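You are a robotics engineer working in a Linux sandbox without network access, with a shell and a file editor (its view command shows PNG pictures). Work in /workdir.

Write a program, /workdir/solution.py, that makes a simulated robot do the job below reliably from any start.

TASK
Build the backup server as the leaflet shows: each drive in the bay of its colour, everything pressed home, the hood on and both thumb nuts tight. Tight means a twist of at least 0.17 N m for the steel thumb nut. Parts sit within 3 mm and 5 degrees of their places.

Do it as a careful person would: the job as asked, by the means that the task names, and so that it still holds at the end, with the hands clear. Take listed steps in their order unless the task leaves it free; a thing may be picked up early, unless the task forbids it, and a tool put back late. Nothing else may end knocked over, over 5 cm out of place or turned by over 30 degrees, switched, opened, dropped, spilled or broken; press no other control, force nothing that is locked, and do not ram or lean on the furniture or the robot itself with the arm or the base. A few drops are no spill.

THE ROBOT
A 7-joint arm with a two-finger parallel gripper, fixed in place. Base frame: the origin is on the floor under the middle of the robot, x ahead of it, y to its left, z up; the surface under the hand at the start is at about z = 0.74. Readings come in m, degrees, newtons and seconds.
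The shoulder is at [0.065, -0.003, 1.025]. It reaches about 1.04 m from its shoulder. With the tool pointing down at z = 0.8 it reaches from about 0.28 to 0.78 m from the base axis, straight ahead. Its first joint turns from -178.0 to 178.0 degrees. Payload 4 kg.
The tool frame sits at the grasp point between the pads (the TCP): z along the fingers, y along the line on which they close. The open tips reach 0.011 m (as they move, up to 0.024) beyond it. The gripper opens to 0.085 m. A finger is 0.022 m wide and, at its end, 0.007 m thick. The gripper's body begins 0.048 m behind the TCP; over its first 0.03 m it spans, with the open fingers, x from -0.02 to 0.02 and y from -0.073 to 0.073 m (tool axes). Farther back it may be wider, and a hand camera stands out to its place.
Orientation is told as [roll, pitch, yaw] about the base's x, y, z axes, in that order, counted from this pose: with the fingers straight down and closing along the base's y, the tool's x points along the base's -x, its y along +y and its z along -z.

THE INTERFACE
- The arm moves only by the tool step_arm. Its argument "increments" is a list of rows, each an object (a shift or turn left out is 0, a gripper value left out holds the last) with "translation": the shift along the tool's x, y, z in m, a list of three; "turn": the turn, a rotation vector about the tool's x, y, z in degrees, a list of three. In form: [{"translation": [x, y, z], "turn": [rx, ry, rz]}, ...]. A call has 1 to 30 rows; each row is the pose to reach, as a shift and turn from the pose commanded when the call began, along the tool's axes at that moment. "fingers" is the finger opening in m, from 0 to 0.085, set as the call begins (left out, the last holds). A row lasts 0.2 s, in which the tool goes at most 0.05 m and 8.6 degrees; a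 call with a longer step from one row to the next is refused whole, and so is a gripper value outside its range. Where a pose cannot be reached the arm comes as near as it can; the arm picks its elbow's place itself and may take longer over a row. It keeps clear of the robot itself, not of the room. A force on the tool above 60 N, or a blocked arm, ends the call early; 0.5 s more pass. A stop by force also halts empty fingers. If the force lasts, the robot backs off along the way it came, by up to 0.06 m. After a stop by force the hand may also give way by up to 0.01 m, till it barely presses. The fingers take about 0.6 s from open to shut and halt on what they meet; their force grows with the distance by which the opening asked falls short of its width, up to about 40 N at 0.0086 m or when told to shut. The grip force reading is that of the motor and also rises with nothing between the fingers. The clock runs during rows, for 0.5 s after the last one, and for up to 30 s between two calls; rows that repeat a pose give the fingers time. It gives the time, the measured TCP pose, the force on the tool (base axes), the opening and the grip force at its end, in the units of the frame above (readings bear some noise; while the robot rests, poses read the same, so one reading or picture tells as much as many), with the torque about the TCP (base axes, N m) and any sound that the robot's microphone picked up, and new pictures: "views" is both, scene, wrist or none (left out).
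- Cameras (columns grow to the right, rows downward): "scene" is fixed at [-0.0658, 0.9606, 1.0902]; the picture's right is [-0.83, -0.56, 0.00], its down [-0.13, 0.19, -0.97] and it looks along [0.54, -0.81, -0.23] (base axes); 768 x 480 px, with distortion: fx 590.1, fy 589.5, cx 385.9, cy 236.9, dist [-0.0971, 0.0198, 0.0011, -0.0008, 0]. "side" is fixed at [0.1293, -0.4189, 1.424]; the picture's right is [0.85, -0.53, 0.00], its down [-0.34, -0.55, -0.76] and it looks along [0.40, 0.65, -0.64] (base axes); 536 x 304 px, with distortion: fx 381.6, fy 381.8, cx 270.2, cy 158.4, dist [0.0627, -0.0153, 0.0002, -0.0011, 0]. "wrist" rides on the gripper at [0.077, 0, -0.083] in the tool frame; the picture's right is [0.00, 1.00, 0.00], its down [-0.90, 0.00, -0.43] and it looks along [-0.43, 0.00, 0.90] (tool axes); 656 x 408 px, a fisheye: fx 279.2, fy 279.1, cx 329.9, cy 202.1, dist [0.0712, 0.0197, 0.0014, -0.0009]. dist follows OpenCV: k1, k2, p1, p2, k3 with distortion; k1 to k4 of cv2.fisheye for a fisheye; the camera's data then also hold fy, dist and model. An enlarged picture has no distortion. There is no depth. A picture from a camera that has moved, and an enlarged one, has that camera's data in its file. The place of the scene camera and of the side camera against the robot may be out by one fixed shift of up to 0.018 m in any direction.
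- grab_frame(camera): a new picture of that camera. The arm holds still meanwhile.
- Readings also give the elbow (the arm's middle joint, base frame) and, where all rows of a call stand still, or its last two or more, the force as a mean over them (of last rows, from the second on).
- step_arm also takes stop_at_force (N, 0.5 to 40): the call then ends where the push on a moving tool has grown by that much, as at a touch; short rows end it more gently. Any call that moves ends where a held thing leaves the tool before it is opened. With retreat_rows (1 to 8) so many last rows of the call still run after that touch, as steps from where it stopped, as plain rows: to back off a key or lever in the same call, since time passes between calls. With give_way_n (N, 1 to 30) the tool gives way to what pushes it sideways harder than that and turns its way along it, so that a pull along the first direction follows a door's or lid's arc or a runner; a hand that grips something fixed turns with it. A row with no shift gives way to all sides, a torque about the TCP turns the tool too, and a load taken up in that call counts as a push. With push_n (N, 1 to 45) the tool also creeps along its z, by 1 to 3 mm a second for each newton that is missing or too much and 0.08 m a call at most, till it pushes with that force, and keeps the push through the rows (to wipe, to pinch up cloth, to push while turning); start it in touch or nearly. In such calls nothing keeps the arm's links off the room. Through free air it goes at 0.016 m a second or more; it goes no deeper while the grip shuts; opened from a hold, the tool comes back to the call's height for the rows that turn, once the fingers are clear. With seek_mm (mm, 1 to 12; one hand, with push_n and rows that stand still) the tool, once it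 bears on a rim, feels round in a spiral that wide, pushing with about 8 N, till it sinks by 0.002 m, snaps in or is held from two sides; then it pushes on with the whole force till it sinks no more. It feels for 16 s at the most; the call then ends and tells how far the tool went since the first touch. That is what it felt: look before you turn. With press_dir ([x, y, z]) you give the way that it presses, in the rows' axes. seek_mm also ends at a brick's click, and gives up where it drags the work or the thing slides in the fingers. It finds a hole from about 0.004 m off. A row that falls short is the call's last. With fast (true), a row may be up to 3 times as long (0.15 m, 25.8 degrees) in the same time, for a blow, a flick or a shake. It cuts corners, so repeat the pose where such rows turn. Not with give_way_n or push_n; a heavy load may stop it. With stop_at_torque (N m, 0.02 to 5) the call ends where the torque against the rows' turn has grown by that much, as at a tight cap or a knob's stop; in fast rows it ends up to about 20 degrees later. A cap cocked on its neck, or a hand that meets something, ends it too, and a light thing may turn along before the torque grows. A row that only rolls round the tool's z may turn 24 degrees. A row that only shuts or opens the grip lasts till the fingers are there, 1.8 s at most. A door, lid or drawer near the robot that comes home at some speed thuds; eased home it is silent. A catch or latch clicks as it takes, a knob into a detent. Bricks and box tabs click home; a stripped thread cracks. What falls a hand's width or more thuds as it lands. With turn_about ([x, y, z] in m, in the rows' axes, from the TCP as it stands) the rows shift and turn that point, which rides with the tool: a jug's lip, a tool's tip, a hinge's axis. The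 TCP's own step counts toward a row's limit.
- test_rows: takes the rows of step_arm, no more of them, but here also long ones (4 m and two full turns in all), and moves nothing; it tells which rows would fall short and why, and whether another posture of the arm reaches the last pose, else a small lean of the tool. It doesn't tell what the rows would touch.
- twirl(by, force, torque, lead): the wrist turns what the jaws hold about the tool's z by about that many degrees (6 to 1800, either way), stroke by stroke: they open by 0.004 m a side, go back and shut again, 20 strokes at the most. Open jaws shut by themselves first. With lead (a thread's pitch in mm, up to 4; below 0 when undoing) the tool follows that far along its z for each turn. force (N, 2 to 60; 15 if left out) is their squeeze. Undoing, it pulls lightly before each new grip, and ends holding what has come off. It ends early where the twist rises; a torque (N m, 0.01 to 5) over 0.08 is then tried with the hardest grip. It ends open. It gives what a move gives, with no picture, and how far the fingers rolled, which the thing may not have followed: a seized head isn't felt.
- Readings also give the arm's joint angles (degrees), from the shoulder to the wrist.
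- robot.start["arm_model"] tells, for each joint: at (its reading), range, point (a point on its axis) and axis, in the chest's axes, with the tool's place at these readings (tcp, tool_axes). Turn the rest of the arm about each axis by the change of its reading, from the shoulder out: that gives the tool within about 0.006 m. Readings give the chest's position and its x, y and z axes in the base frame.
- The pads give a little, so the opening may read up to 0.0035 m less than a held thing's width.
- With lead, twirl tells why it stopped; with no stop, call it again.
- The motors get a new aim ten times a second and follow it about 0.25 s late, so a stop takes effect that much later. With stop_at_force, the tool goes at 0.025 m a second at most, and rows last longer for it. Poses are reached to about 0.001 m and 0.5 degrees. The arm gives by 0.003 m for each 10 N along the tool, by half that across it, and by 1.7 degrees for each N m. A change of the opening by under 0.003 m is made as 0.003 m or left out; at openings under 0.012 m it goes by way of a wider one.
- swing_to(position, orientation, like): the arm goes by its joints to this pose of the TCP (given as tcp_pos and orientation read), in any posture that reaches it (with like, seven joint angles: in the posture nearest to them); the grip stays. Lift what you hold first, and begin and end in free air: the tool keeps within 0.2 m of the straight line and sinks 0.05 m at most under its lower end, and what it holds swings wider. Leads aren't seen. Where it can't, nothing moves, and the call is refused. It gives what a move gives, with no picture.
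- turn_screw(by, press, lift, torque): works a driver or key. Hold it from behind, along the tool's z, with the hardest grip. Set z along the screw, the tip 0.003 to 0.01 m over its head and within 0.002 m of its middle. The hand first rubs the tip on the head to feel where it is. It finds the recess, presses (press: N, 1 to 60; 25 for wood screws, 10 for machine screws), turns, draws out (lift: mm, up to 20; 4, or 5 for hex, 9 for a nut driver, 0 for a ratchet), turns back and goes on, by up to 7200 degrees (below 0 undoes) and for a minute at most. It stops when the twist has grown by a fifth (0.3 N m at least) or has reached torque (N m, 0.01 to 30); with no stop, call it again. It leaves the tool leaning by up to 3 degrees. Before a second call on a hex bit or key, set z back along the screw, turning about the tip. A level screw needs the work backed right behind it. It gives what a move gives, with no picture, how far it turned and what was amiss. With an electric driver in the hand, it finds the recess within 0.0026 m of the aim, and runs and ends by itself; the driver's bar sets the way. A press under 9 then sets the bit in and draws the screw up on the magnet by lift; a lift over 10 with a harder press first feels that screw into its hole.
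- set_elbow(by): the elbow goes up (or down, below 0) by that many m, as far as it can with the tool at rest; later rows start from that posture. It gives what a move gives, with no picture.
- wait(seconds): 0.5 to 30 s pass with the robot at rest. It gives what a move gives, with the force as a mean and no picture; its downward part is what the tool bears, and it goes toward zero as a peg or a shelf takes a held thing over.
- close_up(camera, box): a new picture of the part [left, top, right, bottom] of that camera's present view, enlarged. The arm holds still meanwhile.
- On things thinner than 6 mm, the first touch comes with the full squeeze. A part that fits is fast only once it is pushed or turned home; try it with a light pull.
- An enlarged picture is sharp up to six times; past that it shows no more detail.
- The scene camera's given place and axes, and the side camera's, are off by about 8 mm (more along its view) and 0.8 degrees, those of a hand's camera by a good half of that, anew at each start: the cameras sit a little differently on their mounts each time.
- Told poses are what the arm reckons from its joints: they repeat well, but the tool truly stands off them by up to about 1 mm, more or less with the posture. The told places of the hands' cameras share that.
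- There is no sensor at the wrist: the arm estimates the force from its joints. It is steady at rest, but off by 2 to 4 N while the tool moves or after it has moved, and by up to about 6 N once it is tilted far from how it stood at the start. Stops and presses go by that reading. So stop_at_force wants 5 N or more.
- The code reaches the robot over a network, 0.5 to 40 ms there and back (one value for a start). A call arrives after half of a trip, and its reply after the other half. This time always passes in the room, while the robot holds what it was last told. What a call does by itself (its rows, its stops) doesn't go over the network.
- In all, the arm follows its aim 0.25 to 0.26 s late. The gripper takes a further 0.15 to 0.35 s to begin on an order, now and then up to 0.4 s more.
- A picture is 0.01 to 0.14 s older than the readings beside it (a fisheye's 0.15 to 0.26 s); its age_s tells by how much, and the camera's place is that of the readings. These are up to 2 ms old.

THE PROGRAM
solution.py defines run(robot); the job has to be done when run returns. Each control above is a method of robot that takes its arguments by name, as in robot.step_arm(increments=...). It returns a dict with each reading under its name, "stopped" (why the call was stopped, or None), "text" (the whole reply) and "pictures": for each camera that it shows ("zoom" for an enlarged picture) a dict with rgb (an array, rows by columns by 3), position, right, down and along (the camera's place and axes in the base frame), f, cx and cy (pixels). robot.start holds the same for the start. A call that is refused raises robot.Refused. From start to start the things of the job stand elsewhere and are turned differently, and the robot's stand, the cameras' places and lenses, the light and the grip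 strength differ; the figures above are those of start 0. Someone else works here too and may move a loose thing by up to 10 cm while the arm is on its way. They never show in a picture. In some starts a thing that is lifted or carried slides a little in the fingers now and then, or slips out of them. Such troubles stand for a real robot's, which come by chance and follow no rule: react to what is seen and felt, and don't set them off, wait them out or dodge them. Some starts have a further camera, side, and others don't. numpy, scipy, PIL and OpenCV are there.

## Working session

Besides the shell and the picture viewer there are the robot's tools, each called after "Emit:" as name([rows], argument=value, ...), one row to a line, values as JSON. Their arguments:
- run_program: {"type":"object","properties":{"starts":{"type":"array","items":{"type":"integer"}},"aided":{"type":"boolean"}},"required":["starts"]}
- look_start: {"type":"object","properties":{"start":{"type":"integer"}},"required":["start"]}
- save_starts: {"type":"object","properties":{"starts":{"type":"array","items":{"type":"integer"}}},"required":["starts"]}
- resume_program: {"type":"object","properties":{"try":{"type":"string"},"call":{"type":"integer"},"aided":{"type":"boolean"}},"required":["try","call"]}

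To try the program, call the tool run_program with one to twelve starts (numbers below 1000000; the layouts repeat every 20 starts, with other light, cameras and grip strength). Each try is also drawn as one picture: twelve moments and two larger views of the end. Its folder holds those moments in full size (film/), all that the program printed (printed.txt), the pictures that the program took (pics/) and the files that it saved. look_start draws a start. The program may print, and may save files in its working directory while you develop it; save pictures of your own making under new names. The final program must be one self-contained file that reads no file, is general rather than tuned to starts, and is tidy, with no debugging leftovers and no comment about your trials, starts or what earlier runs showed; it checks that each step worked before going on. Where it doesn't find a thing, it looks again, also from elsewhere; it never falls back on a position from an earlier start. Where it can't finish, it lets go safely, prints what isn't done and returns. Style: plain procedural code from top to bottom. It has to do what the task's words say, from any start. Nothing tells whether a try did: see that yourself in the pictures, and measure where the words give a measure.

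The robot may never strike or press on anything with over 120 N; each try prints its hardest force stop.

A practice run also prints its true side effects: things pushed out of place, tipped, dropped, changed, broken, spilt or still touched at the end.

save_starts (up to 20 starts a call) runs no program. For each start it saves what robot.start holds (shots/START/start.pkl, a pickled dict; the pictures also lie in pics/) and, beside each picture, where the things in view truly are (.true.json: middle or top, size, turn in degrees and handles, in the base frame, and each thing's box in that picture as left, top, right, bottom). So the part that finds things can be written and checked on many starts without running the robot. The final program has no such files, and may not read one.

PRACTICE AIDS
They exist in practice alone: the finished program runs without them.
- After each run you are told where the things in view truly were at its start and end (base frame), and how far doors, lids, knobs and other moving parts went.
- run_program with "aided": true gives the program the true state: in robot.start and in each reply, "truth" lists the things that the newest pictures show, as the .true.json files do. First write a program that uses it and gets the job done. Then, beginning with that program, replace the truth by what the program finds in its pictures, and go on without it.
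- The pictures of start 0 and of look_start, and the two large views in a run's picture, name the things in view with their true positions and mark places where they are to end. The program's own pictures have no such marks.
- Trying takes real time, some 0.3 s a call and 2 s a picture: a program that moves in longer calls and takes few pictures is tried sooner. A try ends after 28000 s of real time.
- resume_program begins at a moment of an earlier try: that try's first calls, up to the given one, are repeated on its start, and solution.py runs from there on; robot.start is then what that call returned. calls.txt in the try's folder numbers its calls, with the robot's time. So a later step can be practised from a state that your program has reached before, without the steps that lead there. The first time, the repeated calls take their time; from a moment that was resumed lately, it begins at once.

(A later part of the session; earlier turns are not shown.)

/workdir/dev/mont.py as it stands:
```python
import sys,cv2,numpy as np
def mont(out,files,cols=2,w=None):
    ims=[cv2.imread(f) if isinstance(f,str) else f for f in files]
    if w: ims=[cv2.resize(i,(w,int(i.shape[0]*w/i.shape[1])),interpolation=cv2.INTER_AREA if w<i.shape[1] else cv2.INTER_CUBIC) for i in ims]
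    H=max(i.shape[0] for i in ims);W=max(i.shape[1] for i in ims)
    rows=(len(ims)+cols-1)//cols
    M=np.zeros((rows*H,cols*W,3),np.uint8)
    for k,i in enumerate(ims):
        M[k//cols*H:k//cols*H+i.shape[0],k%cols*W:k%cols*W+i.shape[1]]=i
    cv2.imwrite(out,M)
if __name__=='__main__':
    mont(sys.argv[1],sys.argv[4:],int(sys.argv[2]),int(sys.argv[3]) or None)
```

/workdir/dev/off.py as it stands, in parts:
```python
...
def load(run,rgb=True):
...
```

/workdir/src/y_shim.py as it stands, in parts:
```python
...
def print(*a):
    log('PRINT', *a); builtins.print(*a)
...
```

```bash
cd /workdir && cat src/d_fit.py
```

```text
# ---------------------------------------------------------------- fitting edge models to pictures

def eye_of(view):
    return nudged(view['told'], world['mount_error'])


def project(view, points, eye=None):
    local = carry(inverse(eye_of(view) if eye is None else eye), points)
    return view['f'] * local[..., :2] / np.maximum(local[..., 2:], 0.01) + view['middle']


def cached(view, key, make):
    if key not in view:
        view[key] = make()
    return view[key]


def tone(view):
    """The picture on a square-root scale, in units of its own grain."""
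    def make():
        image = cv2.GaussianBlur(np.sqrt(view['rgb'].astype(np.float32) + 4), (0, 0), 0.9)
        return image / (np.median(np.linalg.norm(image[:, 2:] - image[:, :-2], axis=2)) + 0.04)
    return cached(view, 'tone', make)


def open_sight(view):
    """1 where the hand does not cover the picture."""
    def make():
        size = len(view['rgb'])
        pixels = (np.stack(np.meshgrid(np.arange(82), np.arange(82)), -1).reshape(-1, 2) + 0.5) * size / 82
        eye = eye_of(view)
        rays = carry(eye, 0.3 * np.column_stack([(pixels - view['middle']) / view['f'], np.ones(len(pixels))]))
        free = ~hidden(eye[:3, 3], rays, hand_boxes(view['tool'], view['opening'])[:7])
        return cv2.resize(free.reshape(82, 82).astype(np.float32), (size, size))
    return cached(view, 'sight', make)


def outline(corners, normals, piece=12):
    """Edge pieces round a polygon (mm): ends and the normals of the two faces that meet there."""
    edges = []
    for a, b, normal in zip(corners, np.roll(corners, -1, axis=0), normals):
        edges += edge_pieces(a, b, *normal, piece)
    return edges


def edge_pieces(a, b, first, second, piece=12):
    length = np.linalg.norm(np.subtract(b, a))
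    trim = min(0.12, 1.5 / length)
    cuts = np.linspace(trim, 1 - trim, int(length / piece) + 2)
    points = (np.asarray(a) + np.outer(cuts, np.subtract(b, a))) * MM
    return [(p, q, first, second) for p, q in zip(points, points[1:])]


def rim_edges(x, y, length, width, top, piece=20):
    corners = np.array([(x + i * length / 2, y + j * width / 2, top) for i, j in ((-1, -1), (1, -1), (1, 1), (-1, 1))])
    return outline(corners, [(UP, UP)] * 4, piece)


def box_edges(middle, size):
    edges = []
    for axis, i, j in itertools.product(range(3), (-1, 1), (-1, 1)):
        along, first, second = np.roll(np.eye(3), -axis, axis=0) * [[1], [i], [j]]
        centre = middle + (first + second) * size / 2
        edges += edge_pieces(centre - along * size / 2, centre + along * size / 2, first, second)
    return edges


def base_edges():
    edges = rim_edges(*SLOTS['heat sink'][:2], 29.1, 29.1, FLOOR + 0.2)
    for x, y, length, width, top, wall in SLOTS.values():
        edges += rim_edges(x, y, length, width, top) + rim_edges(x, y, length - 2 * wall, width - 2 * wall, top)
    return np.array(edges)


def in_sight(view, frame, edges, cover):
    """Which edge pieces face the camera and are not covered."""
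    eye = eye_of(view)[:3, 3]
    middles = carry(frame, edges[:, :2].mean(1))
    facing = np.einsum('nij,nj->ni', edges[:, 2:] @ frame[:3, :3].T, unit(eye - middles)).max(1) > 0.05
    cover = list(cover) + hand_boxes(view['tool'], view['opening'])[:7]
    ends = carry(frame, edges[:, :2])
    pixels = project(view, ends)
    inside = ((pixels > 3) & (pixels < len(view['rgb']) - 4)).all((1, 2))
    long = np.linalg.norm(pixels[:, 1] - pixels[:, 0], axis=1) > 2
    return facing & inside & long & ~hidden(eye, ends[:, 0], cover) & ~hidden(eye, ends[:, 1], cover)


def normals_of(pixels):
    along = unit(pixels[:, 1] - pixels[:, 0])
    return np.column_stack([-along[:, 1], along[:, 0]])


def find_edges(view, pixels, reach):
    """For each edge piece, the nearby point where the picture steps most across it, and its weight."""
    normals = normals_of(pixels)
    offsets = np.arange(-reach - 1.5, reach + 1.51, 0.5)
    spots = pixels[:, :1] + (pixels[:, 1:] - pixels[:, :1]) * np.linspace(0, 1, 12)[:, None]
    grid = spots[:, :, None] + normals[:, None, None] * offsets[:, None]
    samples = cv2.remap(tone(view), grid.reshape(-1, len(offsets), 2).astype(np.float32), None, cv2.INTER_LINEAR,
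                        borderMode=cv2.BORDER_REPLICATE)
    profile = samples.reshape(len(pixels), 12, len(offsets), 3).mean(1)
    step = np.linalg.norm(profile[:, 4:] - profile[:, :-4], axis=2)
    before, here, after, offsets = step[:, :-2], step[:, 1:-1], step[:, 2:], offsets[3:-3]
    merit = np.sqrt(here) * (here >= before) * (here > after) * np.exp(-(offsets / reach) ** 2)
    best = np.arange(len(pixels)), merit.argmax(1)
    shift = 0.25 * (before - after)[best] / np.minimum((before - 2 * here + after)[best], -1e-6)
    weight = (merit[best] > 0) * np.clip((here[best] - 0.7) / 2.5, 0, 1)
    return pixels.mean(1) + normals * (offsets[best[1]] + np.clip(shift, -1, 1))[:, None], weight


def edge_marks(view, frame, edges, cover, reach):
    """The visible edge pieces of a model with the points found for them, within reach (m)."""
    ends = edges[in_sight(view, frame, edges, cover), :2]
    scale = view['f'] / carry(inverse(view['told']), frame[:3, 3])[2]
    if len(ends) == 0:
        return ends, np.zeros((0, 2)), np.zeros(0), scale
    return (ends, *find_edges(view, project(view, carry(frame, ends)), max(reach * scale, 2)), scale)


def misses(view, frame, marks, eye=None):
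    """How far (mm) the found points lie off the model's edges."""
    ends, found, _, scale = marks
    pixels = project(view, carry(frame, ends), eye)
    return np.sum((found - pixels[:, 0]) * normals_of(pixels), axis=1) / scale / MM


def fit_edges(views, edges, guess, leeway, cover=(), reaches=(MM, 0.7 * MM)):
    """Refines a pose; leeway is how far each of its six freedoms (m, degrees) may be expected to be off.

    Returns the pose and the share of its visible edges that the pictures confirm."""
    change = np.zeros(6)
    for reach in reaches:
        marks = [edge_marks(view, nudged(guess, change * leeway), edges, cover, reach) for view in views]

        def residuals(trial):
            frame = nudged(guess, trial * leeway)
            errors = np.concatenate([misses(view, frame, mark) * mark[2] for view, mark in zip(views, marks)]) / 0.25
            return np.concatenate([np.sign(errors) * np.sqrt(np.log1p(errors ** 2)), trial])
        change = least_squares(residuals, change, method='lm', max_nfev=80).x
    frame = nudged(guess, change * leeway)
    confirmed = np.concatenate([(np.abs(misses(view, frame, mark)) < 0.5) * mark[2] for view, mark in zip(views, marks)])
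    return frame, confirmed.sum() / max(len(confirmed), 8)


def ridges(image, grain):
    """Edges as doubled-angle vectors, of length near 1 on a clear edge and 0 beside it."""
    dx, dy = (cv2.Sobel(image, cv2.CV_32F, *order, ksize=1) for order in ((1, 0), (0, 1)))
    xx, yy, xy = (dx * dx).sum(2), (dy * dy).sum(2), (dx * dy).sum(2)
    power = xx + yy + 1e-6
    strength = power / cv2.dilate(power, np.ones((3, 3))) / (power + grain ** 2)
    return np.dstack([(xx - yy) * strength, 2 * xy * strength])


def edge_field(view, blur):
    """The view's edges, spread over `blur` pixels."""
    sharp = cached(view, 'ridges', lambda: ridges(tone(view), 1.6) * open_sight(view)[..., None])
    blur = 2 ** (np.round(2 * np.log2(max(blur, 0.7))) / 2)
    return cached(view, blur, lambda: cv2.GaussianBlur(sharp, (0, 0), blur) * np.float32(np.hypot(1, 0.8 * blur)))


def sample(image, pixels):
    pixels = np.ascontiguousarray(pixels, np.float32)
    return cv2.remap(image, pixels, None, cv2.INTER_LINEAR)


def edge_scores(view, frames, edges, blur):
    """For each of many poses, the summed agreement of the model's edges with the view, and their number."""
    local = (inverse(eye_of(view)) @ frames).astype(np.float32)
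    vectors = np.stack([edges[:, :2].mean(1), unit(edges[:, 1] - edges[:, 0]), edges[:, 2], edges[:, 3]]).astype(np.float32)
    points, along, first, second = (np.moveaxis(local[:, :3, :3] @ vector.T, 1, 0) for vector in vectors)
    points = points + local[:, :3, 3].T[:, :, None]
    flat = points[:2] / np.maximum(points[2], 0.01)
    u, v = along[:2] - flat * along[2]
    length = np.sqrt(u * u + v * v) + 1e-6
    facing = np.clip(-8 * np.minimum((first * points).sum(0), (second * points).sum(0)) / points[2], 0, 1)
    pixels = np.moveaxis(flat, 0, 2) * view['f'] + view['middle']
    field = sample(edge_field(view, blur * view['f'] / np.median(local[:, 2, 3])), pixels)
    agreement = (field[..., 0] * (v * v - u * u) - field[..., 1] * 2 * u * v) / length
    seen = facing * sample(open_sight(view), pixels)
    return (agreement * seen).sum(1), (length * seen).sum(1)


def search(views, edges, guess, leeway, cover=(), blurs=(2 * MM, MM, 0.5 * MM), extra=None, count=500):
    """Draws poses round the guess, keeps the best and draws again, on ever sharper edges.

    `extra` scores the poses by something else as well. Returns the best pose and its score."""
    chance = np.random.default_rng(0)
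    clear = [edges[~hidden(eye_of(view)[:3, 3], carry(guess, edges[:, :2].mean(1)), cover)] for view in views]
    changes = chance.normal(size=(3 * count, 6))
    for blur in np.repeat(blurs, 3):
        frames = np.tile(np.eye(4), (len(changes), 1, 1))
        frames[:, :3, :3], frames[:, :3, 3] = turn((changes * leeway)[:, 3:]), (changes * leeway)[:, :3]
        frames = guess @ frames
        total, number = sum((np.array(edge_scores(view, frames, shown, blur)) for view, shown in zip(views, clear) if len(shown)),
                            np.zeros((2, len(frames))))
        scores = total / (number + 3) + (extra(frames, blur) if extra else 0)
        order = np.argsort(0.004 * (changes ** 2).sum(1) - scores)[:count // 10]
        best, spread = changes[order], 0.6 * np.cov(changes[order].T) + 1e-5 * np.eye(6)
        drawn = best[(chance.random(count) ** 2 * len(best)).astype(int)] + chance.multivariate_normal(np.zeros(6), spread, count)
        changes = np.concatenate([best, drawn])
    return frames[order[0]], scores[order[0]]


def leeways(shift, lift, tilt, yaw):
    return np.array([shift * MM, shift * MM, lift * MM, tilt, tilt, yaw])


# ---------------------------------------------------------------- finding the base

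def top_view(view, image, corner, shape, cell):
    """An image of the view laid out on the xy plane of the frame `corner`; rows follow its y."""
    to_eye = inverse(eye_of(view)) @ corner
    lens = np.array([[view['f'], 0, view['middle'][0]], [0, view['f'], view['middle'][1]], [0, 0, 1]])
    homography = lens @ np.column_stack([to_eye[:3, 0] * cell, to_eye[:3, 1] * cell, to_eye[:3, 3]])
    return cv2.warpPerspective(image, homography, shape, flags=cv2.INTER_LINEAR | cv2.WARP_INVERSE_MAP)


def tint(rgb):
    """Colour without its brightness."""
    rgb = np.asarray(rgb, np.float32) + 8
    return rgb / rgb.sum(-1, keepdims=True)


def spot_base(view, around, span, yaws, cell):
    """The best match of the row of coloured bays near a pose, and its correlation."""
    pattern = np.zeros((int(0.25 / cell), int(0.16 / cell), 3), np.float32) + tint((25, 60, 40))
    for name, (x, y, length, width, _, _) in SLOTS.items():
        colour = world['parts'][name]['colour']
        corners = [(int((x + 80 + side * (length / 2 - 2)) * MM / cell), int((y + 125 + side * (width / 2 - 2)) * MM / cell)) for side in (-1, 1)]
        paint = PAINTS[colour] if 'drive' in name else PAINTS['white']
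        cv2.rectangle(pattern, *corners, tint(paint).tolist(), max(int(5 * MM / cell), 2))
    pattern = cv2.GaussianBlur(pattern, (0, 0), 1.2)
    image = cv2.GaussianBlur(tint(view['rgb']), (0, 0), 1.5) - np.float32(1 / 3)
    shape = (int((2 * span + 0.16) / cell), int((2 * span + 0.25) / cell))
    best = (around, -1)
    for yaw in yaws:
        frame = around @ pose(axes=turn(UP * yaw))
        laid_out = top_view(view, image, frame @ pose((-span - 0.08, -span - 0.125, 0.054)), shape, cell)
        _, score, _, (column, row) = cv2.minMaxLoc(cv2.matchTemplate(laid_out, pattern, cv2.TM_CCOEFF_NORMED))
        if score > best[1]:
            best = (frame @ pose((column * cell - span, row * cell - span, 0)), score)
    return best


def base_in_view(view, around, span):
    """The base's pose from one view, searched for near a guess, and how well its edges fit."""
    rough, _ = spot_base(view, around, span, np.arange(-6, 6.1, 1.5), 1.5 * MM)
    cover = loose_boxes(opaque=True)
    near, _ = search([view], base_edges(), rough, leeways(2.5, 8, 0.7, 1), cover)
    return fit_edges([view], base_edges(), near, leeways(2, 3, 0.7, 1), cover)


def calibrate(views, frames):
    """Solves for the camera's mount and the base's pose together; frames are the base's fits in each view."""
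    edges, guess = base_edges(), levelled(frames[0])
    marks = [edge_marks(view, frame, edges, (), MM) for view, frame in zip(views, frames)]
    leeway = np.concatenate([leeways(6, 8, 0.6, 0.6), leeways(20, 10, 0.15, 5), np.full(3 * len(views), 0.3 * MM)])

    def residuals(trial):
        change = trial * leeway
        errors = [misses(view, shifted(nudged(guess, change[6:12]), wobble), mark, nudged(view['told'], change[:6])) * mark[2]
                  for view, mark, wobble in zip(views, marks, change[12:].reshape(-1, 3))]
        errors = np.concatenate(errors) / 0.3
        return np.concatenate([np.sign(errors) * np.sqrt(2 * np.sqrt(1 + errors ** 2) - 2), 2 * trial])
    change = least_squares(residuals, np.zeros(len(leeway)), method='lm').x * leeway
    world['mount_error'], world['base'] = change[:6], nudged(guess, change[6:12])
    return np.abs(change[12:]).max()


def find_base():
    """Finds the base, from further places if need be, and calibrates the camera on it."""
    for x, y in ((0.57, 0.2), (0.55, -0.2), (0.45, 0.55), (0.4, -0.5), (0.7, 0.1)):
        for view in look((x, y, TABLE_Z + 0.04), 0.34, distance=0.45, yaw=180):
            rough, score = spot_base(view, pose((x, y, TABLE_Z + 0.008)), 0.27, range(0, 360, 6), 3 * MM)
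            if score > 0.55 and calibrate_on(rough):
                return True
    return False


def calibrate_on(rough):
    world['base'], world['board'] = rough, rough @ pose((-0.05, 0, 0))
    views, frames = [], []
    for slant, yaw in (((0.3, 0), 180), ((-0.3, 0), 180), ((0, 0.4), 280), ((0, 0), 250), ((0, -0.4), 110), ((-0.3, -0.1), 60)):
        for view in look(carry(rough, (0, 0, 0.045)), 0.12, slant, 0.28, yaw):
            frame, quality = base_in_view(view, rough, 0.03)
            if quality > 0.55:
                views.append(view)
                frames.append(frame)
    if len(views) >= 4 and calibrate(views, frames) < 2 * MM:
        world['board'] = levelled(world['base']) @ pose((-0.05, 0, 0))
        return True
    world.update(base=None, mount_error=np.zeros(6))
    return False


def survey():
    """Overlapping views of the whole board."""
    views = []
    for k, y in enumerate(np.linspace(0.43, -0.43, 7)):
        views += look(carry(world['board'], (-0.03, y, 0)), 0.27, (0.1 + 0.17 * (-1) ** k, -0.3 * y), 0.42, 180)
    return views
```

```bash
cd /workdir && cat src/e_parts.py src/y_shim.py src/x_survey.py dev/off.py dev/t6.py
```

```text
# ---------------------------------------------------------------- finding the parts

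def ring(radius, height, count=12):
    angles = np.arange(count) * 2 * np.pi / count
    return np.column_stack([radius * np.cos(angles), radius * np.sin(angles), np.full(count, height)])


def nut_edges():
    """A twelve-sided head with a hole, on a collar."""
    sides = ring(1, 0) @ turn(UP * 15).T
    edges = []
    for radius, height, face in ((12, 7.5, UP), (12, -3.5, -UP), (6.7, -7.5, -UP)):
        edges += outline(ring(radius, height), [(face, side) for side in sides])
    for height, face in ((7.5, UP), (-7.5, -UP)):
        edges += outline(ring(3.2, height, 8), [(face, face)] * 8)
    for corner, left, right in zip(ring(12, 0), np.roll(sides, 1, axis=0), sides):
        edges += edge_pieces(corner + UP * 7.5, corner - UP * 3.5, left, right)
    return edges


def model_of(kind):
    """A part's edges, and spots on it that bear its colour."""
    size = np.array(KINDS[kind]['size'], float)
    edges = box_edges(np.zeros(3), size)
    spots = np.array(box_edges(np.zeros(3), np.maximum(size - 4, 0.5)))[:, :2].mean(1)
    if kind == 'nut':
        edges, spots = nut_edges(), ring(7.5, 7.5) * MM
    elif kind == 'sink':
        for y in np.linspace(-19.2, 19.2, 9):
            for side in (-0.8, 0.8):
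                edges += edge_pieces((-20, y + side, 16), (20, y + side, 16), UP, UP, 21) if abs(y + side) < 19.9 else []
        spots = np.array([(x, y, 16) for x in (-17, 0, 17) for y in np.linspace(-19.2, 19.2, 9)]) * MM
    elif kind == 'fan holder':
        edges = rim_edges(0, 0, 70, 30, 5, 12) + rim_edges(0, 0, 64, 24, 5, 12)
        spots = np.array(rim_edges(0, 0, 67, 27, 5, 8))[:, :2].mean(1)
    return np.array(edges), spots


def board_colour(views):
    grid = np.stack(np.meshgrid(np.linspace(-0.15, 0.15, 20), np.linspace(-0.4, 0.4, 50), [0]), -1).reshape(1, -1, 3)
    colours = []
    for view in views:
        pixels = project(view, carry(world['board'], grid))
        colours += list(sample(view['rgb'], pixels)[sample(open_sight(view), pixels) > 0.99])
    return np.median(colours, axis=0)


def likeness(view, colour):
    """From 0 to 1, how much each pixel is of that colour and of no other."""
    def shares():
        ratio = np.log((cv2.GaussianBlur(view['rgb'].astype(np.float32), (0, 0), 0.8) + 4) / (world['board_colour'] + 4))
        shade = np.dstack([ratio[..., 0] - ratio[..., 1], ratio[..., 2] - ratio[..., 1], 0.25 * ratio.mean(2)]).astype(np.float32)
        gaps = np.array([((shade - np.float32([r, b, 0.25 * light])) ** 2).sum(2) for _, r, b, light in SHADES])
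        weights = np.exp((gaps.min(0) - gaps) / 0.02)
        return (255 * weights / weights.sum(0)).astype(np.uint8)

    def make():
        chosen = cached(view, 'shares', shares)[[name == colour for name, *_ in SHADES]]
        return chosen.sum(0, dtype=np.float32) / 255 * open_sight(view)
    return cached(view, colour, make)


def colour_scores(views, frames, spots, colour, cover):
    """For each of many poses, the share of the part's spots at which the views show its colour."""
    total, number = np.zeros((2, len(frames)))
    for view in views:
        shown = spots[~hidden(eye_of(view)[:3, 3], carry(frames[0], spots), cover)]
        if len(shown):
            pixels = project(view, shown @ frames[:, :3, :3].transpose(0, 2, 1) + frames[:, None, :3, 3])
            total += sample(likeness(view, colour), pixels).sum(1)
            number += sample(open_sight(view), pixels).sum(1)
    return total / (number + 0.2 * len(spots))


def showing(views, point):
    """The views that have the point in them."""
    return [view for view in views if sample(open_sight(view), project(view, point)[None, None])[0, 0] > 0.5]


def known_boxes(without=()):
    """What may cover a part from sight."""
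    return base_boxes() + world['holders'] + loose_boxes(without, opaque=True)


def ground_under(point):
    """Height of the board or of the table at that place."""
    on_board = (np.abs(carry(inverse(world['board']), point)[..., :2]) < np.multiply(BOARD_SIZE[:2], MM / 2)).all(-1)
    return world['board'][2, 3] - BOARD_SIZE[2] * MM * ~on_board


def blobs(views, colour, height, width, cover, count, clutter=False):
    """Places at that height over the board where the views agree on a patch of the colour.

    With clutter, on a patch of edges instead. What known things cover does not count."""
    cell, shape = 0.002, (290, 560)
    corner = world['board'] @ pose((-0.29, -0.52, height))
    coarse = np.stack(np.meshgrid(np.arange(0.5, shape[0], 2), np.arange(0.5, shape[1], 2), [0]), -1).reshape(-1, 3) * cell
    total, number = np.zeros((2, shape[1], shape[0]), np.float32)
    for view in views:
        covered = np.concatenate([hidden(eye_of(view)[:3, 3], eye_of(view)[:3, 3] + 1.6 * (carry(corner, rows) - eye_of(view)[:3, 3]), cover)
                                  for rows in np.array_split(coarse, 20)])
        free = cv2.erode(cv2.resize(1 - covered.reshape(shape[1] // 2, -1).astype(np.float32), shape), np.ones((3, 3)))
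        free *= top_view(view, open_sight(view), corner, shape, cell)
        if clutter:
            bends = cv2.GaussianBlur(np.linalg.norm(edge_field(view, 1), axis=2), (0, 0), 5)
            image = bends - np.linalg.norm(cv2.GaussianBlur(edge_field(view, 1), (0, 0), 5), axis=2)
        else:
            image = cv2.blur(likeness(view, colour), (3, 3))
        total += np.sqrt(np.maximum(top_view(view, image, corner, shape, cell), 0)) * free
        number += free
    evidence = cv2.GaussianBlur((total / (number + 0.5)) ** 3, (0, 0), width / cell / 3)
    evidence = evidence - cv2.GaussianBlur(evidence, (0, 0), width / cell / 1.5)
    rows, columns = np.nonzero((evidence == cv2.dilate(evidence, np.ones((9, 9)))) & (evidence > 0.1 * evidence.max()))
    best = np.argsort(-evidence[rows, columns])[:count]
    return [carry(corner, (columns[k] * cell, rows[k] * cell, 0)) for k in best]


def best_distinct(frames, scores, count):
    chosen = []
    for k in np.argsort(-scores)[:200]:
        if len(chosen) < count and all(d > 4 * MM or a > 20 for d, a in (apart(frames[k], other) for other in chosen)):
            chosen.append(frames[k])
    return chosen


def guesses(kind, place, span, upright):
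    """Poses to try near a place: standing on the ground, or else lying and leaning in any way."""
    chance = np.random.default_rng(1)
    count = 6000 if upright else 20000
    frames = np.tile(np.eye(4), (count, 1, 1))
    axes = turn(np.outer(chance.uniform(0, 360, count), UP))
    lift = np.zeros(count)
    if not upright:
        faces = turn([(0, 0, 0), (90, 0, 0), (-90, 0, 0), (0, 90, 0), (0, -90, 0), (180, 0, 0)])
        leaning = chance.random(count) < 0.6
        axes = turn(chance.normal(size=(count, 3)) * np.outer(leaning, [25, 25, 0])) @ axes @ faces[chance.integers(0, 6, count)]
        lift = leaning * chance.exponential(0.004 if kind == 'nut' else 0.012, count)
    frames[:, :3, :3] = axes
    frames[:, :3, 3] = place + chance.normal(size=(count, 3)) * span
    rests = standing_height(kind) if upright else np.abs(axes[:, 2]) @ size_of(kind) / 2
    if kind == 'nut':
        rests = np.max(-axes[:, 2] @ np.concatenate([ring(12, 7.5), ring(12, -3.5), ring(6.7, -7.5)]).T, axis=1) * MM
    frames[:, 2, 3] = ground_under(frames[:, :3, 3]) + rests + lift
    return frames


def match(views, kind, colour, frames, leeway, cover, count=2, blurs=(2 * MM, MM)):
    """The best pose that the search reaches from the best few of these frames, and its score."""
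    edges, spots = model_of(kind)

    def coloured(trial, _=None):
        return 0.4 * colour_scores(views, trial, spots, colour, cover)
    starts = list(frames)
    if len(frames) > count:
        scores = np.concatenate([coloured(some) + np.divide(*sum(np.array(edge_scores(view, some, edges, 1.2 * blurs[0])) for view in views) + [[0], [3]])
                                 for some in np.array_split(frames, len(frames) // 2000 + 1)])
        starts = best_distinct(frames, scores, count)
    return max((search(views, edges, start, leeway, cover, blurs, coloured, 200) for start in starts), key=lambda fit: fit[1])


def hunt(views, kind, colour, upright, without=()):
    """Likely poses of a part in views of the whole board, with their scores, the best first."""
    size, cover = size_of(kind), known_boxes(without)
    width = max(size[:2]) if upright else np.median(size)
    heights = [standing_height(kind) + size[2] / 2] if upright else [min(size) * 0.7, np.median(size) * 0.7]
    places = []
    for height in heights[:1 if kind == 'nut' else 2]:
        places += blobs(views, colour, height, width, cover, 8, clutter=colour == 'steel' and not upright)
    found = []
    for place in places:
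        near = showing(views, place)
        if len(near) >= 2:
            leeway = leeways(2, 1, 0.5, 4) if upright else np.array([3 * MM] * 3 + [8] * 3)
            found.append(match(near, kind, colour, guesses(kind, place, 0.003 + width / 8, upright), leeway, cover, 2 if upright else 4))
    found.sort(key=lambda fit: -fit[1])
    return [fit for k, fit in enumerate(found) if all(apart(fit[0], other)[0] > 0.012 for other, _ in found[:k])]


# ---- development shim
import builtins, pickle, time, traceback, sys
_log = open('log.txt', 'a')
_t0 = time.time()
DEV = dict(calls=0, truth={}, views=[], last=None)
def log(*a):
    builtins.print('[%d %.0fs]' % (DEV['calls'], time.time() - _t0), *a, file=_log, flush=True)
def print(*a):
    log('PRINT', *a); builtins.print(*a)
_KNOWN = ('clock','tcp_pos','orientation','contact_force','torque','grip_width','gripper_force','joint angles','elbow','chest','joints allow','mean force','stopped','stops so')
class Spy:
    def __init__(self, robot):
        self._r = robot; self.Refused = robot.Refused; self.start = robot.start
        DEV['truth0'] = robot.start.get('truth')
    def __getattr__(self, name):
        f = getattr(self._r, name)
        def call(**kw):
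            r = f(**kw); DEV['calls'] += 1
            if r.get('truth') is not None and (r.get('pictures') or name == 'close_up'): DEV['last'] = r['truth']
            if 'tcp_pos' in r and name != 'close_up':
                o = {k: (np.round(v, 4).tolist() if k != 'increments' else len(v)) for k, v in kw.items() if k not in ('like', 'position', 'orientation', 'press_dir', 'views')}
                log('  ', name[:5], o, 't', r['clock'], r['tcp_pos'], r['orientation'], 'F', r['contact_force'], 'w', r['grip_width'], 'J', np.round(r['joint angles']).astype(int).tolist(),
                    (r['stopped'] or '')[:80], [l[:160] for l in r['text'].split('\n') if l and not l.startswith(_KNOWN)] or '')
            return r
        return call
_snapshot = snapshot
def snapshot(*a, **k):
    v = _snapshot(*a, **k)
    v['call'] = DEV['calls']; v['truth'] = DEV['last']
    fr = sys._getframe(1); tag = []
    while fr and len(tag) < 4:
        tag.append(fr.f_code.co_name); fr = fr.f_back
    DEV['views'].append(dict({k: x for k, x in v.items() if k != 'rgb'}, tag=tag, args=a, state={k: world[k] for k in ('base', 'board', 'holders', 'mount_error')}, parts={n: dict(p) for n, p in world['parts'].items()}))
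    pickle.dump(dict(views=DEV['views'], truth0=DEV['truth0'], mount=world['mount']), open('views.pkl', 'wb'))
    log('   PIC', tag)
    return v
_run = run
def run(robot):
    try:
        _run(Spy(robot))
    except Exception:
        log(traceback.format_exc()); raise
    log('END')

def run(robot):
    wake_up(robot)
    log('base', find_base(), world['base'][:3, 3], world['mount_error'])
    survey()
    seen = {(t['name'], tuple(t.get('centre', ()))): t for v in DEV['views'] for t in v['truth']}
    for t in sorted(seen.values(), key=lambda t: t.get('centre', [0, 0])[1]):
        if any(k in t['name'] for k in ('nut', 'fan', 'hood', 'sink', 'memory', 'stick', 'filter', 'blue disk', 'green disk')):
            c = np.array(t['centre']) + (UP * 0.07 if 'hood' in t['name'] else 0)
            for slant in ((0.3, 0.2), (-0.1, -0.3)):
                look(c, 0.075 if ('disk' in t['name'] or 'hood' in t['name']) else 0.055, slant)
import glob,pickle,json,cv2,numpy as np,time,sys,os
for f in sorted(glob.glob('/workdir/src/[a-m]_*.py')): exec(compile(open(f).read(),f,'exec'))
sys.path.insert(0,'/workdir/dev')
from mont import mont
def load(run,rgb=True):
    d=pickle.load(open(run+'/views.pkl','rb')); V=d['views']
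    fs=sorted(glob.glob(run+'/pics/*zoom.png'),key=lambda f:int(os.path.basename(f).split('_')[0]))
    fs=fs[-len(V):] if len(fs)>len(V) else fs
    for v,f in zip(V,fs):
        v['file']=f
        if rgb: v['rgb']=cv2.imread(f)[:,:,::-1].copy()
    world.clear()
    world.update(mount=d['mount'],mount_error=np.zeros(6),base=None,board=None,holders=[],shoulder=np.array([.06,0,1.025]),links=[.4208,.3143,.3095],reach=0.717,opening=.085,
        reading={'grip_width':.085},parts={name: dict(kind=kind, colour=colour, pose=None, home=False) for name, kind, colour in STEPS})
    return V
def pic(v):
    if 'rgb' not in v: v['rgb']=cv2.imread(v['file'])[:,:,::-1].copy()
    return v
def restore(v):
    world.update(v['state']); world['parts']={n:dict(v['parts'][n],colour=c) for n,k,c in STEPS}; world['tool']=v['tool']
def truths(V):
    T={}
    for v in V:
        for t in v['truth'] or []: T[(t['name'],tuple(t.get('centre',())))]=t
    return list(T.values())
def draw(v,frame,edges,cover=(),col=(0,255,255),im=None,sc=1,all=False):
    if im is None: im=cv2.resize(np.clip(v['rgb'][:,:,::-1]*1.5,0,255).astype(np.uint8),None,fx=sc,fy=sc,interpolation=cv2.INTER_CUBIC)
    e=edges if all else edges[in_sight(v,frame,edges,cover)]
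    for a,b in project(v,carry(frame,e[:,:2])):
        cv2.line(im,tuple(((a+.5)*sc*16-8).astype(int)),tuple(((b+.5)*sc*16-8).astype(int)),col,1,cv2.LINE_AA,4)
    return im
def fmt(T):
    t,y=tilt_and_yaw(T[:3,:3]); return '%s yaw %.1f tilt %s'%(np.round(T[:3,3]*1000,1),y,np.round(t[:2],1))
NAMES={'cooling fan':'fan','dust filter':'filter','clear server hood':'hood','memory module':'memory','heat sink':'sink','boot stick':'stick','steel thumb nut':'nut'}
def kind_of(t): return 'drive' if 'disk drive' in t['name'] else NAMES.get(t['name'])
def tpose(t):
    k=kind_of(t); c=np.array(t['centre'],float)
    if k=='hood': c[2]+=0.0705
    return pose(c,turn(UP*(t['yaw']+90)))
exec(open('/workdir/dev/off.py').read())
for run in sorted(glob.glob(sys.argv[1])):
    V=load(run,False); restore(V[14]); T=[t for t in truths(V[7:14]) if kind_of(t)]; S=[pic(v) for v in V[7:14]]
    world['board_colour']=board_colour(S); out=[]; t0=time.time()
    for name in ['red drive','orange drive','yellow drive','green drive','blue drive','boot stick','far memory','near memory','hood','filter','heat sink','fan','near nut','far nut']:
        p=world['parts'][name]; F=hunt(S,p['kind'],p['colour'],True)
        if not F: out.append(name+' NONE'); continue
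        f,s=F[0]; t=min([t for t in T if kind_of(t)==p['kind']],key=lambda t:apart(tpose(t),f)[0])
        d=apart(tpose(t),f)[0]*1e3; dy=(tilt_and_yaw(f[:3,:3])[1]-t['yaw'])%180-90 if p['kind']!='nut' else 0
        out.append('%s %.2f/%.2f'%(name[:6],s,F[1][1] if len(F)>1 else 0)+('' if d<3 and abs(dy)<3 else ' [ERR %.0f %.0f]'%(d,dy)))
        if d<10:
            p['pose']=f
            if 'holder' in KINDS[p['kind']] and p['kind']!='fan':
                h=KINDS[p['kind']]['holder']; world['holders']=world['holders']+boxes(shifted(levelled(f),-UP*standing_height(p['kind'])),[((0,0,h[2]/2),h)])
        if name=='fan':
            F=hunt(S,'fan holder','wood',True); out.append('holder %.2f %s'%(F[0][1],np.round(carry(inverse(world['base']),F[0][0][:3,3])*1e3)))
    print(run,round(time.time()-t0),' | '.join(out),flush=True)
```

View /workdir/start0/pics/000_side.png

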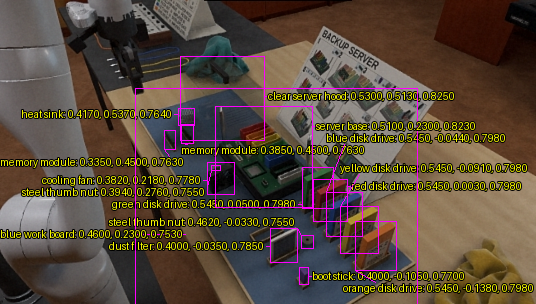

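```bash
cd /workdir && cat dev/mont.py tab.py && python tab.py | head -80; ls runs/017_start23 runs/017_start23/pics | head -60; cat dev/t8.py; python -c "
import json
for t in json.load(open('shots/0/pics/000_side.true.json')): print(t)
" | head -40
```

```text
import sys,cv2,numpy as np
def mont(out,files,cols=2,w=None):
    ims=[cv2.imread(f) if isinstance(f,str) else f for f in files]
    if w: ims=[cv2.resize(i,(w,int(i.shape[0]*w/i.shape[1])),interpolation=cv2.INTER_AREA if w<i.shape[1] else cv2.INTER_CUBIC) for i in ims]
    H=max(i.shape[0] for i in ims);W=max(i.shape[1] for i in ims)
    rows=(len(ims)+cols-1)//cols
    M=np.zeros((rows*H,cols*W,3),np.uint8)
    for k,i in enumerate(ims):
        M[k//cols*H:k//cols*H+i.shape[0],k%cols*W:k%cols*W+i.shape[1]]=i
    cv2.imwrite(out,M)
if __name__=='__main__':
    mont(sys.argv[1],sys.argv[4:],int(sys.argv[2]),int(sys.argv[3]) or None)
import json,glob,pickle
import numpy as np
for s in range(20):
    d=pickle.load(open(f'shots/{s}/start.pkl','rb'))
    print('== start',s,d['tcp_pos'],d['orientation'],list(d['pictures'].keys()), np.round(d['pictures']['scene']['position'],2), d['chest position'], d['joint angles'])
    seen={}
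    for f in sorted(glob.glob(f'shots/{s}/pics/*.true.json')):
        for t in json.load(open(f))['things']:
            k=(t['name'],tuple(t.get('centre',[0])))
            seen[k]=t
    b=[t for t in seen.values() if t['name']=='red disk drive'][0]
    o=np.array([b['centre'][0]-.035,b['centre'][1]+.227,0])
    print('  base',np.round(o,3),b.get('yaw'), b['centre'][2])
    out=[]
    for t in sorted(seen.values(),key=lambda t:t['name']):
        if 'centre' not in t or 'yaw' not in t: out.append(t['name']); continue
        out.append('%s(%d,%d,%d|%d)'%(t['name'].replace(' disk drive','').replace('steel thumb ','').replace(' module',''),*np.round((np.array(t['centre'])-o)*1000),t['yaw']))
    print('   ',' '.join(out))
== start 0 [0.2645, 0.3763, 1.0043] [0.0, 0.0, 0.0] ['scene', 'wrist', 'side'] [-0.07  0.96  1.09] [-0.0001, 0.0001, 1.0248] [60.0, 18.6, -1.7, 91.9, 0.6, 69.5, 118.1]
  base [0.51 0.23 0.  ] -90.0 0.798
    blue(35,-274,798|-90) blue work board(-50,0,753|-90) boot stick(-110,-335,770|-90) clear server hood(20,283,825|-90) cooling fan(-128,-12,778|-86) dust filter(-110,-265,785|-90) green(35,-180,798|-90) heat sink(-93,307,764|-14) memory(-125,220,763|-90) memory(-175,220,763|-90) orange(35,-368,798|-90) red(35,-227,798|-90) server base(0,0,823|-90) nut(-116,46,755|-66) nut(-48,-263,755|-135) yellow(35,-321,798|-90)
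== start 1 [0.4557, -0.0638, 1.0621] [0.0, 0.0, 0.0] ['scene', 'wrist', 'side'] [ 0.02 -0.55  1.11] [0.0001, -0.0001, 1.0248] [118.4, -45.2, 78.7, 90.5, 44.6, 97.6, 143.3]
  base [0.61 0.13 0.  ] -90.0 0.798
    blue(35,-274,798|-90) blue work board(-50,0,753|-90) boot stick(-110,-335,770|-90) clear server hood(20,283,825|-90) cooling fan(-46,-216,778|-34) dust filter(-110,-265,785|-90) green(35,-180,798|-90) heat sink(-104,334,764|-64) memory(-125,220,763|-90) memory(-175,220,763|-90) orange(35,-368,798|-90) red(35,-227,798|-90) server base(0,0,823|-90) nut(-226,-20,749|-41) nut(-168,-95,755|100) yellow(35,-321,798|-90)
== start 2 [0.4353, -0.1467, 1.0612] [0.0, 0.0, -0.1] ['scene', 'wrist', 'side'] [-0.18 -0.7   1.27] [-0.0001, -0.0001, 1.0248] [-2.8, 13.4, 24.1, 89.3, -5.5, 78.6, -152.6]
  base [0.56 0.28 0.  ] -90.0 0.798
    blue(35,-274,798|-90) boot stick(-110,-335,770|-90) clear server hood(20,283,825|-90) cooling fan(-161,-148,778|4) dust filter(-110,-265,785|-90) duster green(35,-180,798|-90) heat sink(-140,330,764|-90) memory(-125,220,763|-90) memory(-175,220,763|-90) orange(35,-368,798|-90) red(35,-227,798|-90) nut(-213,88,755|28) nut(-45,-228,755|37) yellow(35,-321,798|-90)
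== start 3 [0.3955, 0.1593, 1.0525] [-0.1, 0.0, -0.1] ['scene', 'wrist', 'side'] [ 0.16 -0.54  1.15] [-0.0001, -0.0, 1.0248] [-9.8, 13.3, -43.8, 94.1, 9.5, 76.4, 144.5]
  base [0.56 0.23 0.  ] -90.0 0.798
    blue(35,-274,798|-90) blue work board(-50,0,753|-90) boot stick(-110,-335,770|-90) clear server hood(55,316,825|-175) cooling fan(-158,-108,778|36) dust filter(-110,-265,785|-90) green(35,-180,798|-90) heat sink(-133,294,764|-101) memory(-125,220,763|-90) memory(-175,220,763|-90) orange(35,-368,798|-90) red(35,-227,798|-90) server base(0,0,823|-90) nut(-230,135,747|-170) nut(-114,-29,755|-43) yellow(35,-321,798|-90)
== start 4 [0.4522, 0.0825, 1.0643] [0.0, 0.0, 0.0] ['scene', 'wrist', 'side'] [ 0.16 -0.52  1.11] [-0.0, -0.0, 1.0249] [-32.3, 24.3, -65.5, 87.1, 22.2, 82.8, 145.9]
  base [0.56 0.28 0.  ] -90.0 0.798
    blue(35,-274,798|-90) blue work board(-50,0,753|-90) boot stick(-110,-335,770|-90) clear server hood(20,283,825|-90) cooling fan(-171,-108,778|161) dust filter(-110,-265,785|-90) green(35,-180,798|-90) heat sink(-104,323,764|-101) memory(-125,220,763|-90) memory(-175,220,763|-90) orange(35,-368,798|-90) red(35,-227,798|-90) server base(0,0,823|-90) nut(-228,254,747|-25) nut(-53,-219,755|44) yellow(35,-321,798|-90)
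== start 5 [0.3288, 0.3367, 1.109] [0.1, 0.0, 0.0] ['scene', 'wrist', 'side'] [ 0.09 -0.73  1.37] [0.0001, -0.0001, 1.0248] [58.6, 15.9, 10.4, 76.2, -2.9, 88.1, 131.5]
  base [0.56 0.33 0.  ] -90.0 0.798
    blue(35,-274,798|-90) blue work board(-50,0,753|-90) boot stick(-110,-335,770|-90) clear server hood(20,283,825|-90) cooling fan(-55,-162,778|83) dust filter(-110,-265,785|-90) green(35,-180,798|-90) heat sink(-137,120,764|75) memory(-125,220,763|-90) memory(-175,220,763|-90) orange(35,-368,798|-90) red(35,-227,798|-90) server base(0,0,823|-90) nut(-225,-53,749|149) nut(-149,-82,755|38) yellow(35,-321,798|-90)
== start 6 [0.4598, -0.0067, 1.0973] [0.1, 0.0, -0.1] ['scene', 'wrist', 'side'] [-0.01  0.96  1.15] [-0.0001, 0.0, 1.0248] [-47.4, 26.0, -72.7, 82.0, 24.8, 89.7, 156.3]
  base [0.61 0.23 0.  ] -90.0 0.798
    blue(35,-274,798|-90) blue work board(-50,0,753|-90) boot stick(-110,-335,770|-90) clear server hood(-26,308,825|88) cooling fan(-150,-137,778|164) dust filter(-110,-265,785|-90) green(35,-180,798|-90) heat sink(-140,330,764|-90) memory(-125,220,763|-90) memory(-175,220,763|-90) orange(35,-368,798|-90) red(35,-227,798|-90) server base(0,0,823|-90) nut(-226,-43,749|154) nut(-168,-1,755|-80) yellow(35,-321,798|-90)
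== start 7 [0.4554, 0.0646, 1.1019] [0.0, 0.0, 0.1] ['scene', 'wrist', 'side'] [-0.05 -0.4   1.18] [0.0001, 0.0001, 1.0247] [-33.0, 21.6, -62.3, 81.3, 19.1, 88.4, 152.0]
  base [0.51 0.28 0.  ] -90.0 0.798
    blue(35,-274,798|-90) blue work board(-50,0,753|-90) boot stick(-110,-335,770|-90) clear server hood(20,283,825|-90) cooling fan(-171,-183,778|28) dust filter(-110,-265,785|-90) green(35,-180,798|-90) heat sink(-118,304,764|50) memory(-125,220,763|-90) memory(-175,220,763|-90) orange(35,-368,798|-90) red(35,-227,798|-90) server base(0,0,823|-90) nut(-198,-5,755|158) nut(-177,-112,755|-143) yellow(35,-321,798|-90)
== start 8 [0.2115, 0.4082, 1.0438] [0.0, -0.1, -0.1] ['scene', 'wrist', 'side'] [-0.04 -0.78  1.38] [-0.0001, 0.0001, 1.0248] [67.7, 18.0, -2.5, 85.3, 0.9, 76.7, 109.6]
  base [0.56 0.23 0.  ] -90.0 0.798
    blue(35,-274,798|-90) boot stick(-110,-335,770|-90) clear server hood(20,283,825|-90) cooling fan(-174,-48,778|-154) dust filter(-110,-265,785|-90) green(35,-180,798|-90) heat sink(-119,291,764|12) memory(-125,220,763|-90) memory(-175,220,763|-90) orange(35,-368,798|-90) red(35,-227,798|-90) nut(-202,302,755|-109) nut(-54,-159,755|-42) yellow(35,-321,798|-90)
== start 9 [0.2256, 0.4005, 1.0871] [0.0, 0.0, 0.0] ['scene', 'wrist', 'side'] [ 0.03 -0.4   1.12] [0.0002, 0.0001, 1.025] [65.4, 16.7, -2.7, 79.0, 0.8, 84.3, 111.9]
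  base [0.71 0.28 0.  ] -90.0 0.798
    blue(35,-274,798|-90) boot stick(-110,-335,770|-90) clear server hood(30,330,825|-175) cooling fan(-127,-108,778|-163) dust filter(-110,-265,785|-90) green(35,-180,798|-90) heat sink(-140,330,764|-90) memory(-125,220,763|-90) memory(-175,220,763|-90) orange(35,-368,798|-90) red(35,-227,798|-90) nut(-190,12,755|51) nut(-60,-229,755|-36) yellow(35,-321,798|-90)
== start 10 [0.4621, -0.0445, 1.0688] [0.0, -0.1, -0.1] ['scene', 'wrist', 'side'] [ 0.2  -0.65  1.15] [-0.0001, 0.0002, 1.025] [121.0, -42.1, 82.2, 88.9, 41.9, 95.9, 143.9]
  base [0.66 0.13 0.  ] -90.0 0.798
    blue(35,-274,798|-90) blue work board(-50,0,753|-90) boot stick(-110,-335,770|-90) clear server hood(20,283,825|-90) cooling fan(-123,-235,778|-84) dust filter(-110,-265,785|-90) green(35,-180,798|-90) heat sink(-128,139,764|-91) memory(-125,220,763|-90) memory(-175,220,763|-90) orange(35,-368,798|-90) red(35,-227,798|-90) server base(0,0,823|-90) nut(-225,-117,749|-121) nut(-153,-14,755|143) yellow(35,-321,798|-90)
== start 11 [0.4541, -0.0744, 1.0817] [0.0, 0.0, 0.0] ['scene', 'wrist', 'side'] [ 0.06 -0.89  1.33] [0.0003, -0.0001, 1.0249] [6.1, 12.4, 21.7, 86.4, -4.6, 82.0, -164.2]
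  base [0.66 0.13 0.  ] -90.0 0.798
    blue(35,-274,798|-90) blue work board(-50,0,753|-90) boot stick(-110,-335,770|-90) clear server hood(20,283,825|-90) cooling fan(-110,-200,778|-90) dust filter(-110,-265,785|-90) green(35,-180,798|-90) heat sink(-141,297,764|113) memory(-125,220,763|-90) memory(-175,220,763|-90) orange(35,-368,798|-90) red(35,-227,798|-90) server base(0,0,823|-90) nut(-230,78,751|100) nut(-138,-69,755|89) yellow(35,-321,798|-90)
== start 12 [0.375, 0.2663, 1.0781] [0.0, 0.0, 0.0] ['scene', 'wrist', 'side'] [-0.14  1.2   1.31] [-0.0001, -0.0001, 1.0249] [28.6, 14.8, -15.3, 84.0, 3.9, 81.8, 136.0]
  base [0.56 0.18 0.  ] -90.0 0.798
    blue(35,-274,798|-90) blue work board(-50,0,753|-90) boot stick(-110,-335,770|-90) clear server hood(20,283,825|-90) cooling fan(-163,-160,778|175) dust filter(-110,-265,785|-90) green(35,-180,798|-90) heat sink(-125,315,764|48) memory(-125,220,763|-90) memory(-175,220,763|-90) orange(35,-368,798|-90) red(35,-227,798|-90) server base(0,0,823|-90) nut(-225,111,749|2) nut(-118,-79,755|-109) yellow(35,-321,798|-90)
== start 13 [0.4581, 0.0406, 1.0414] [0.0, 0.0, -0.1] ['scene', 'wrist', 'side'] [ 0.3  -0.57  1.23] [-0.0, 0.0002, 1.0249] [-37.7, 24.7, -63.7, 90.6, 22.4, 78.8, 151.6]
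  base [0.56 0.23 0.  ] -90.0 0.798
    blue(35,-274,798|-90) blue work board(-50,0,753|-90) boot stick(-110,-335,770|-90) clear server hood(20,283,825|-90) cooling fan(-150,-24,778|-61) dust filter(-110,-265,785|-90) green(35,-180,798|-90) heat sink(-155,98,764|-135) memory(-125,220,763|-90) memory(-175,220,763|-90) orange(35,-368,798|-90) red(35,-227,798|-90) server base(0,0,823|-90) nut(-225,-11,749|135) nut(-166,-149,755|8) yellow(35,-321,798|-90)
== start 14 [0.4171, 0.3112, 1.0006] [0.0, 0.0, 0.0] ['scene', 'wrist', 'side'] [ 0.08 -0.83  1.2 ] [-0.0002, -0.0001, 1.0248] [35.3, 24.9, -8.5, 83.3, 3.7, 72.0, 135.8]
  base [0.66 0.23 0.  ] -90.0 0.798
    blue(35,-274,798|-90) blue work board(-50,0,753|-90) boot stick(-110,-335,770|-90) clear server hood(20,283,825|-90) cooling fan(-131,-229,778|94) dust filter(-110,-265,785|-90) green(35,-180,798|-90) heat sink(-122,308,764|37) memory(-125,220,763|-90) memory(-175,220,763|-90) orange(35,-368,798|-90) red(35,-227,798|-90) server base(0,0,823|-90) nut(-195,111,755|-151) nut(-169,-92,755|82) yellow(35,-321,798|-90)
== start 15 [0.3977, -0.2307, 1.109] [0.0, 0.0, -0.1] ['scene', 'wrist', 'side'] [ 0.18 -0.64  1.14] [-0.0, -0.0001, 1.0248] [-11.8, 13.6, 30.3, 80.7, -6.8, 87.5, -138.4]
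  base [0.61 0.13 0.  ] -90.0 0.798
    blue(35,-274,798|-90) boot stick(-110,-335,770|-90) clear server hood(20,283,825|-90) cooling fan(-110,-200,778|-90) dust filter(-110,-265,785|-90) green(35,-180,798|-90) heat sink(-99,332,764|45) memory(-125,220,763|-90) memory(-175,220,763|-90) orange(35,-368,798|-90) red(35,-227,798|-90) nut(-208,97,755|38) nut(-135,-123,755|-31) yellow(35,-321,798|-90)
== start 16 [0.2911, 0.3558, 1.0491] [-0.1, 0.0, 0.0] ['scene', 'wrist', 'side'] [-0.08  1.05  1.17] [-0.0, -0.0001, 1.0248] [56.3, 16.3, -0.8, 86.5, 0.3, 77.2, 122.9]
  base [0.51 0.33 0.  ] -90.0 0.798
    blue(35,-274,798|-90) blue work board(-50,0,753|-90) boot stick(-110,-335,770|-90) clear server hood(67,337,825|166) cooling fan(-123,-40,778|42) dust filter(-110,-265,785|-90) green(35,-180,798|-90) heat sink(-156,302,764|-80) memory(-125,220,763|-90) memory(-175,220,763|-90) orange(35,-368,798|-90) red(35,-227,798|-90) server base(0,0,823|-90) nut(-223,45,751|-65) nut(-179,-195,755|-62) yellow(35,-321,798|-90)
== start 17 [0.4468, 0.1093, 1.0317] [0.0, 0.0, 0.0] ['scene', 'wrist', 'side'] [ 0.11 -0.46  1.26] [-0.0001, 0.0, 1.0247] [-27.2, 25.2, -63.0, 91.7, 23.0, 77.3, 141.3]
  base [0.56 0.28 0.  ] -90.0 0.798
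    blue(35,-274,798|-90) blue work board(-50,0,753|-90) boot stick(-110,-335,770|-90) clear server hood(20,283,825|-90) cooling fan(-40,-213,778|171) dust filter(-110,-265,785|-90) green(35,-180,798|-90) heat sink(-139,144,764|137) memory(-125,220,763|-90) memory(-175,220,763|-90) orange(35,-368,798|-90) red(35,-227,798|-90) server base(0,0,823|-90) nut(-225,-6,749|-50) nut(-172,-119,755|-132) yellow(35,-321,798|-90)
== start 18 [0.4822, -0.027, 1.0744] [0.0, -0.1, -0.1] ['scene', 'wrist', 'side'] [ 0.22 -0.85  1.38] [0.0001, -0.0, 1.0248] [127.2, -45.0, 81.6, 84.7, 45.3, 99.5, 140.6]
  base [0.66 0.23 0.  ] -90.0 0.798
    blue(35,-274,798|-90) blue work board(-50,0,753|-90) boot stick(-110,-335,770|-90) clear server hood(20,283,825|-90) cooling fan(-145,-103,778|-123) dust filter(-110,-265,785|-90) green(35,-180,798|-90) heat sink(-123,313,764|-124) memory(-125,220,763|-90) memory(-175,220,763|-90) orange(35,-368,798|-90) red(35,-227,798|-90) server base(0,0,823|-90) nut(-185,-1,755|-138) nut(-125,7,755|176) yellow(35,-321,798|-90)
== start 19 [0.4458, -0.1655, 1.1016] [0.0, 0.0, 0.0] ['scene', 'wrist', 'side'] [0.13 1.06 1.25] [0.0001, 0.0, 1.0249] [-2.3, 15.2, 28.8, 80.0, -7.2, 86.7, -149.3]
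  base [0.61 0.33 0.  ] -90.0 0.798
    blue(35,-274,798|-90) boot stick(-110,-335,770|-90) clear server hood(20,283,825|-90) cooling fan(-147,-91,778|-100) dust filter(-110,-265,785|-90) green(35,-180,798|-90) heat sink(-140,330,764|-90) memory(-125,220,763|-90) memory(-175,220,763|-90) orange(35,-368,798|-90) red(35,-227,798|-90) nut(-115,55,755|-79) nut(-75,-171,755|179) yellow(35,-321,798|-90)
runs/017_start23:
calls.txt
film
film.png
log.txt
pics
printed.txt
solution.py
views.pkl

runs/017_start23/pics:
000_scene.json
000_scene.png
000_side.json
000_side.png
000_wrist.json
000_wrist.png
005_zoom.json
005_zoom.png
007_zoom.json
007_zoom.png
010_zoom.json
010_zoom.png
012_zoom.json
012_zoom.png
015_zoom.json
015_zoom.png
018_zoom.json
018_zoom.png
020_zoom.json
020_zoom.png
023_zoom.json
023_zoom.png
025_zoom.json
025_zoom.png
027_zoom.json
027_zoom.png
030_zoom.json
030_zoom.png
032_zoom.json
032_zoom.png
034_zoom.json
034_zoom.png
037_zoom.json
037_zoom.png
039_zoom.json
039_zoom.png
041_zoom.json
041_zoom.png
044_zoom.json
044_zoom.png
046_zoom.json
046_zoom.png
048_zoom.json
048_zoom.png
051_zoom.json
051_zoom.png
053_zoom.json
053_zoom.png
055_zoom.json
exec(open('/workdir/dev/off.py').read())
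ims=[]
for run in ['runs/017_start23','runs/017_start29']:
  V=load(run,False); restore(V[14]); T=[t for t in truths(V[7:14]) if kind_of(t)]; S=[pic(v) for v in V[7:14]]
  world['board_colour']=board_colour(S)
  im=np.full((656,656,3),255,np.uint8)
  for k,v in enumerate(S):
    items=[(tpose(t),model_of(kind_of(t))[0]) for t in T if t['tilt']==0 and kind_of(t) in('nut','sink','fan','stick','hood','drive')]
    items+=[(world['base']@pose((x*MM,y*MM,0)),np.array(rim_edges(0,0,lx,ly,top,8)+rim_edges(0,0,lx-2*w,ly-2*w,top,8))) for x,y,lx,ly,top,w in SLOTS.values()]
    for f,e in items:
        if not showing([v],f[:3,3]): continue
        g,s=search([v],e,f,np.array([3*MM,3*MM,1e-6,1e-3,1e-3,1e-3]),count=150,blurs=(2*MM,MM))
        if s<.35: continue
        a,b=project(v,f[:3,3]),project(v,g[:3,3])
        cv2.line(im,tuple(a.astype(int)),tuple((a+(b-a)*10).astype(int)),[(0,0,255),(255,0,0)][k%2],1,cv2.LINE_AA); cv2.circle(im,tuple(a.astype(int)),2,(0,0,0),-1)
  ims.append(im)
mont('v/a.png',ims,2)
time_s
things
```

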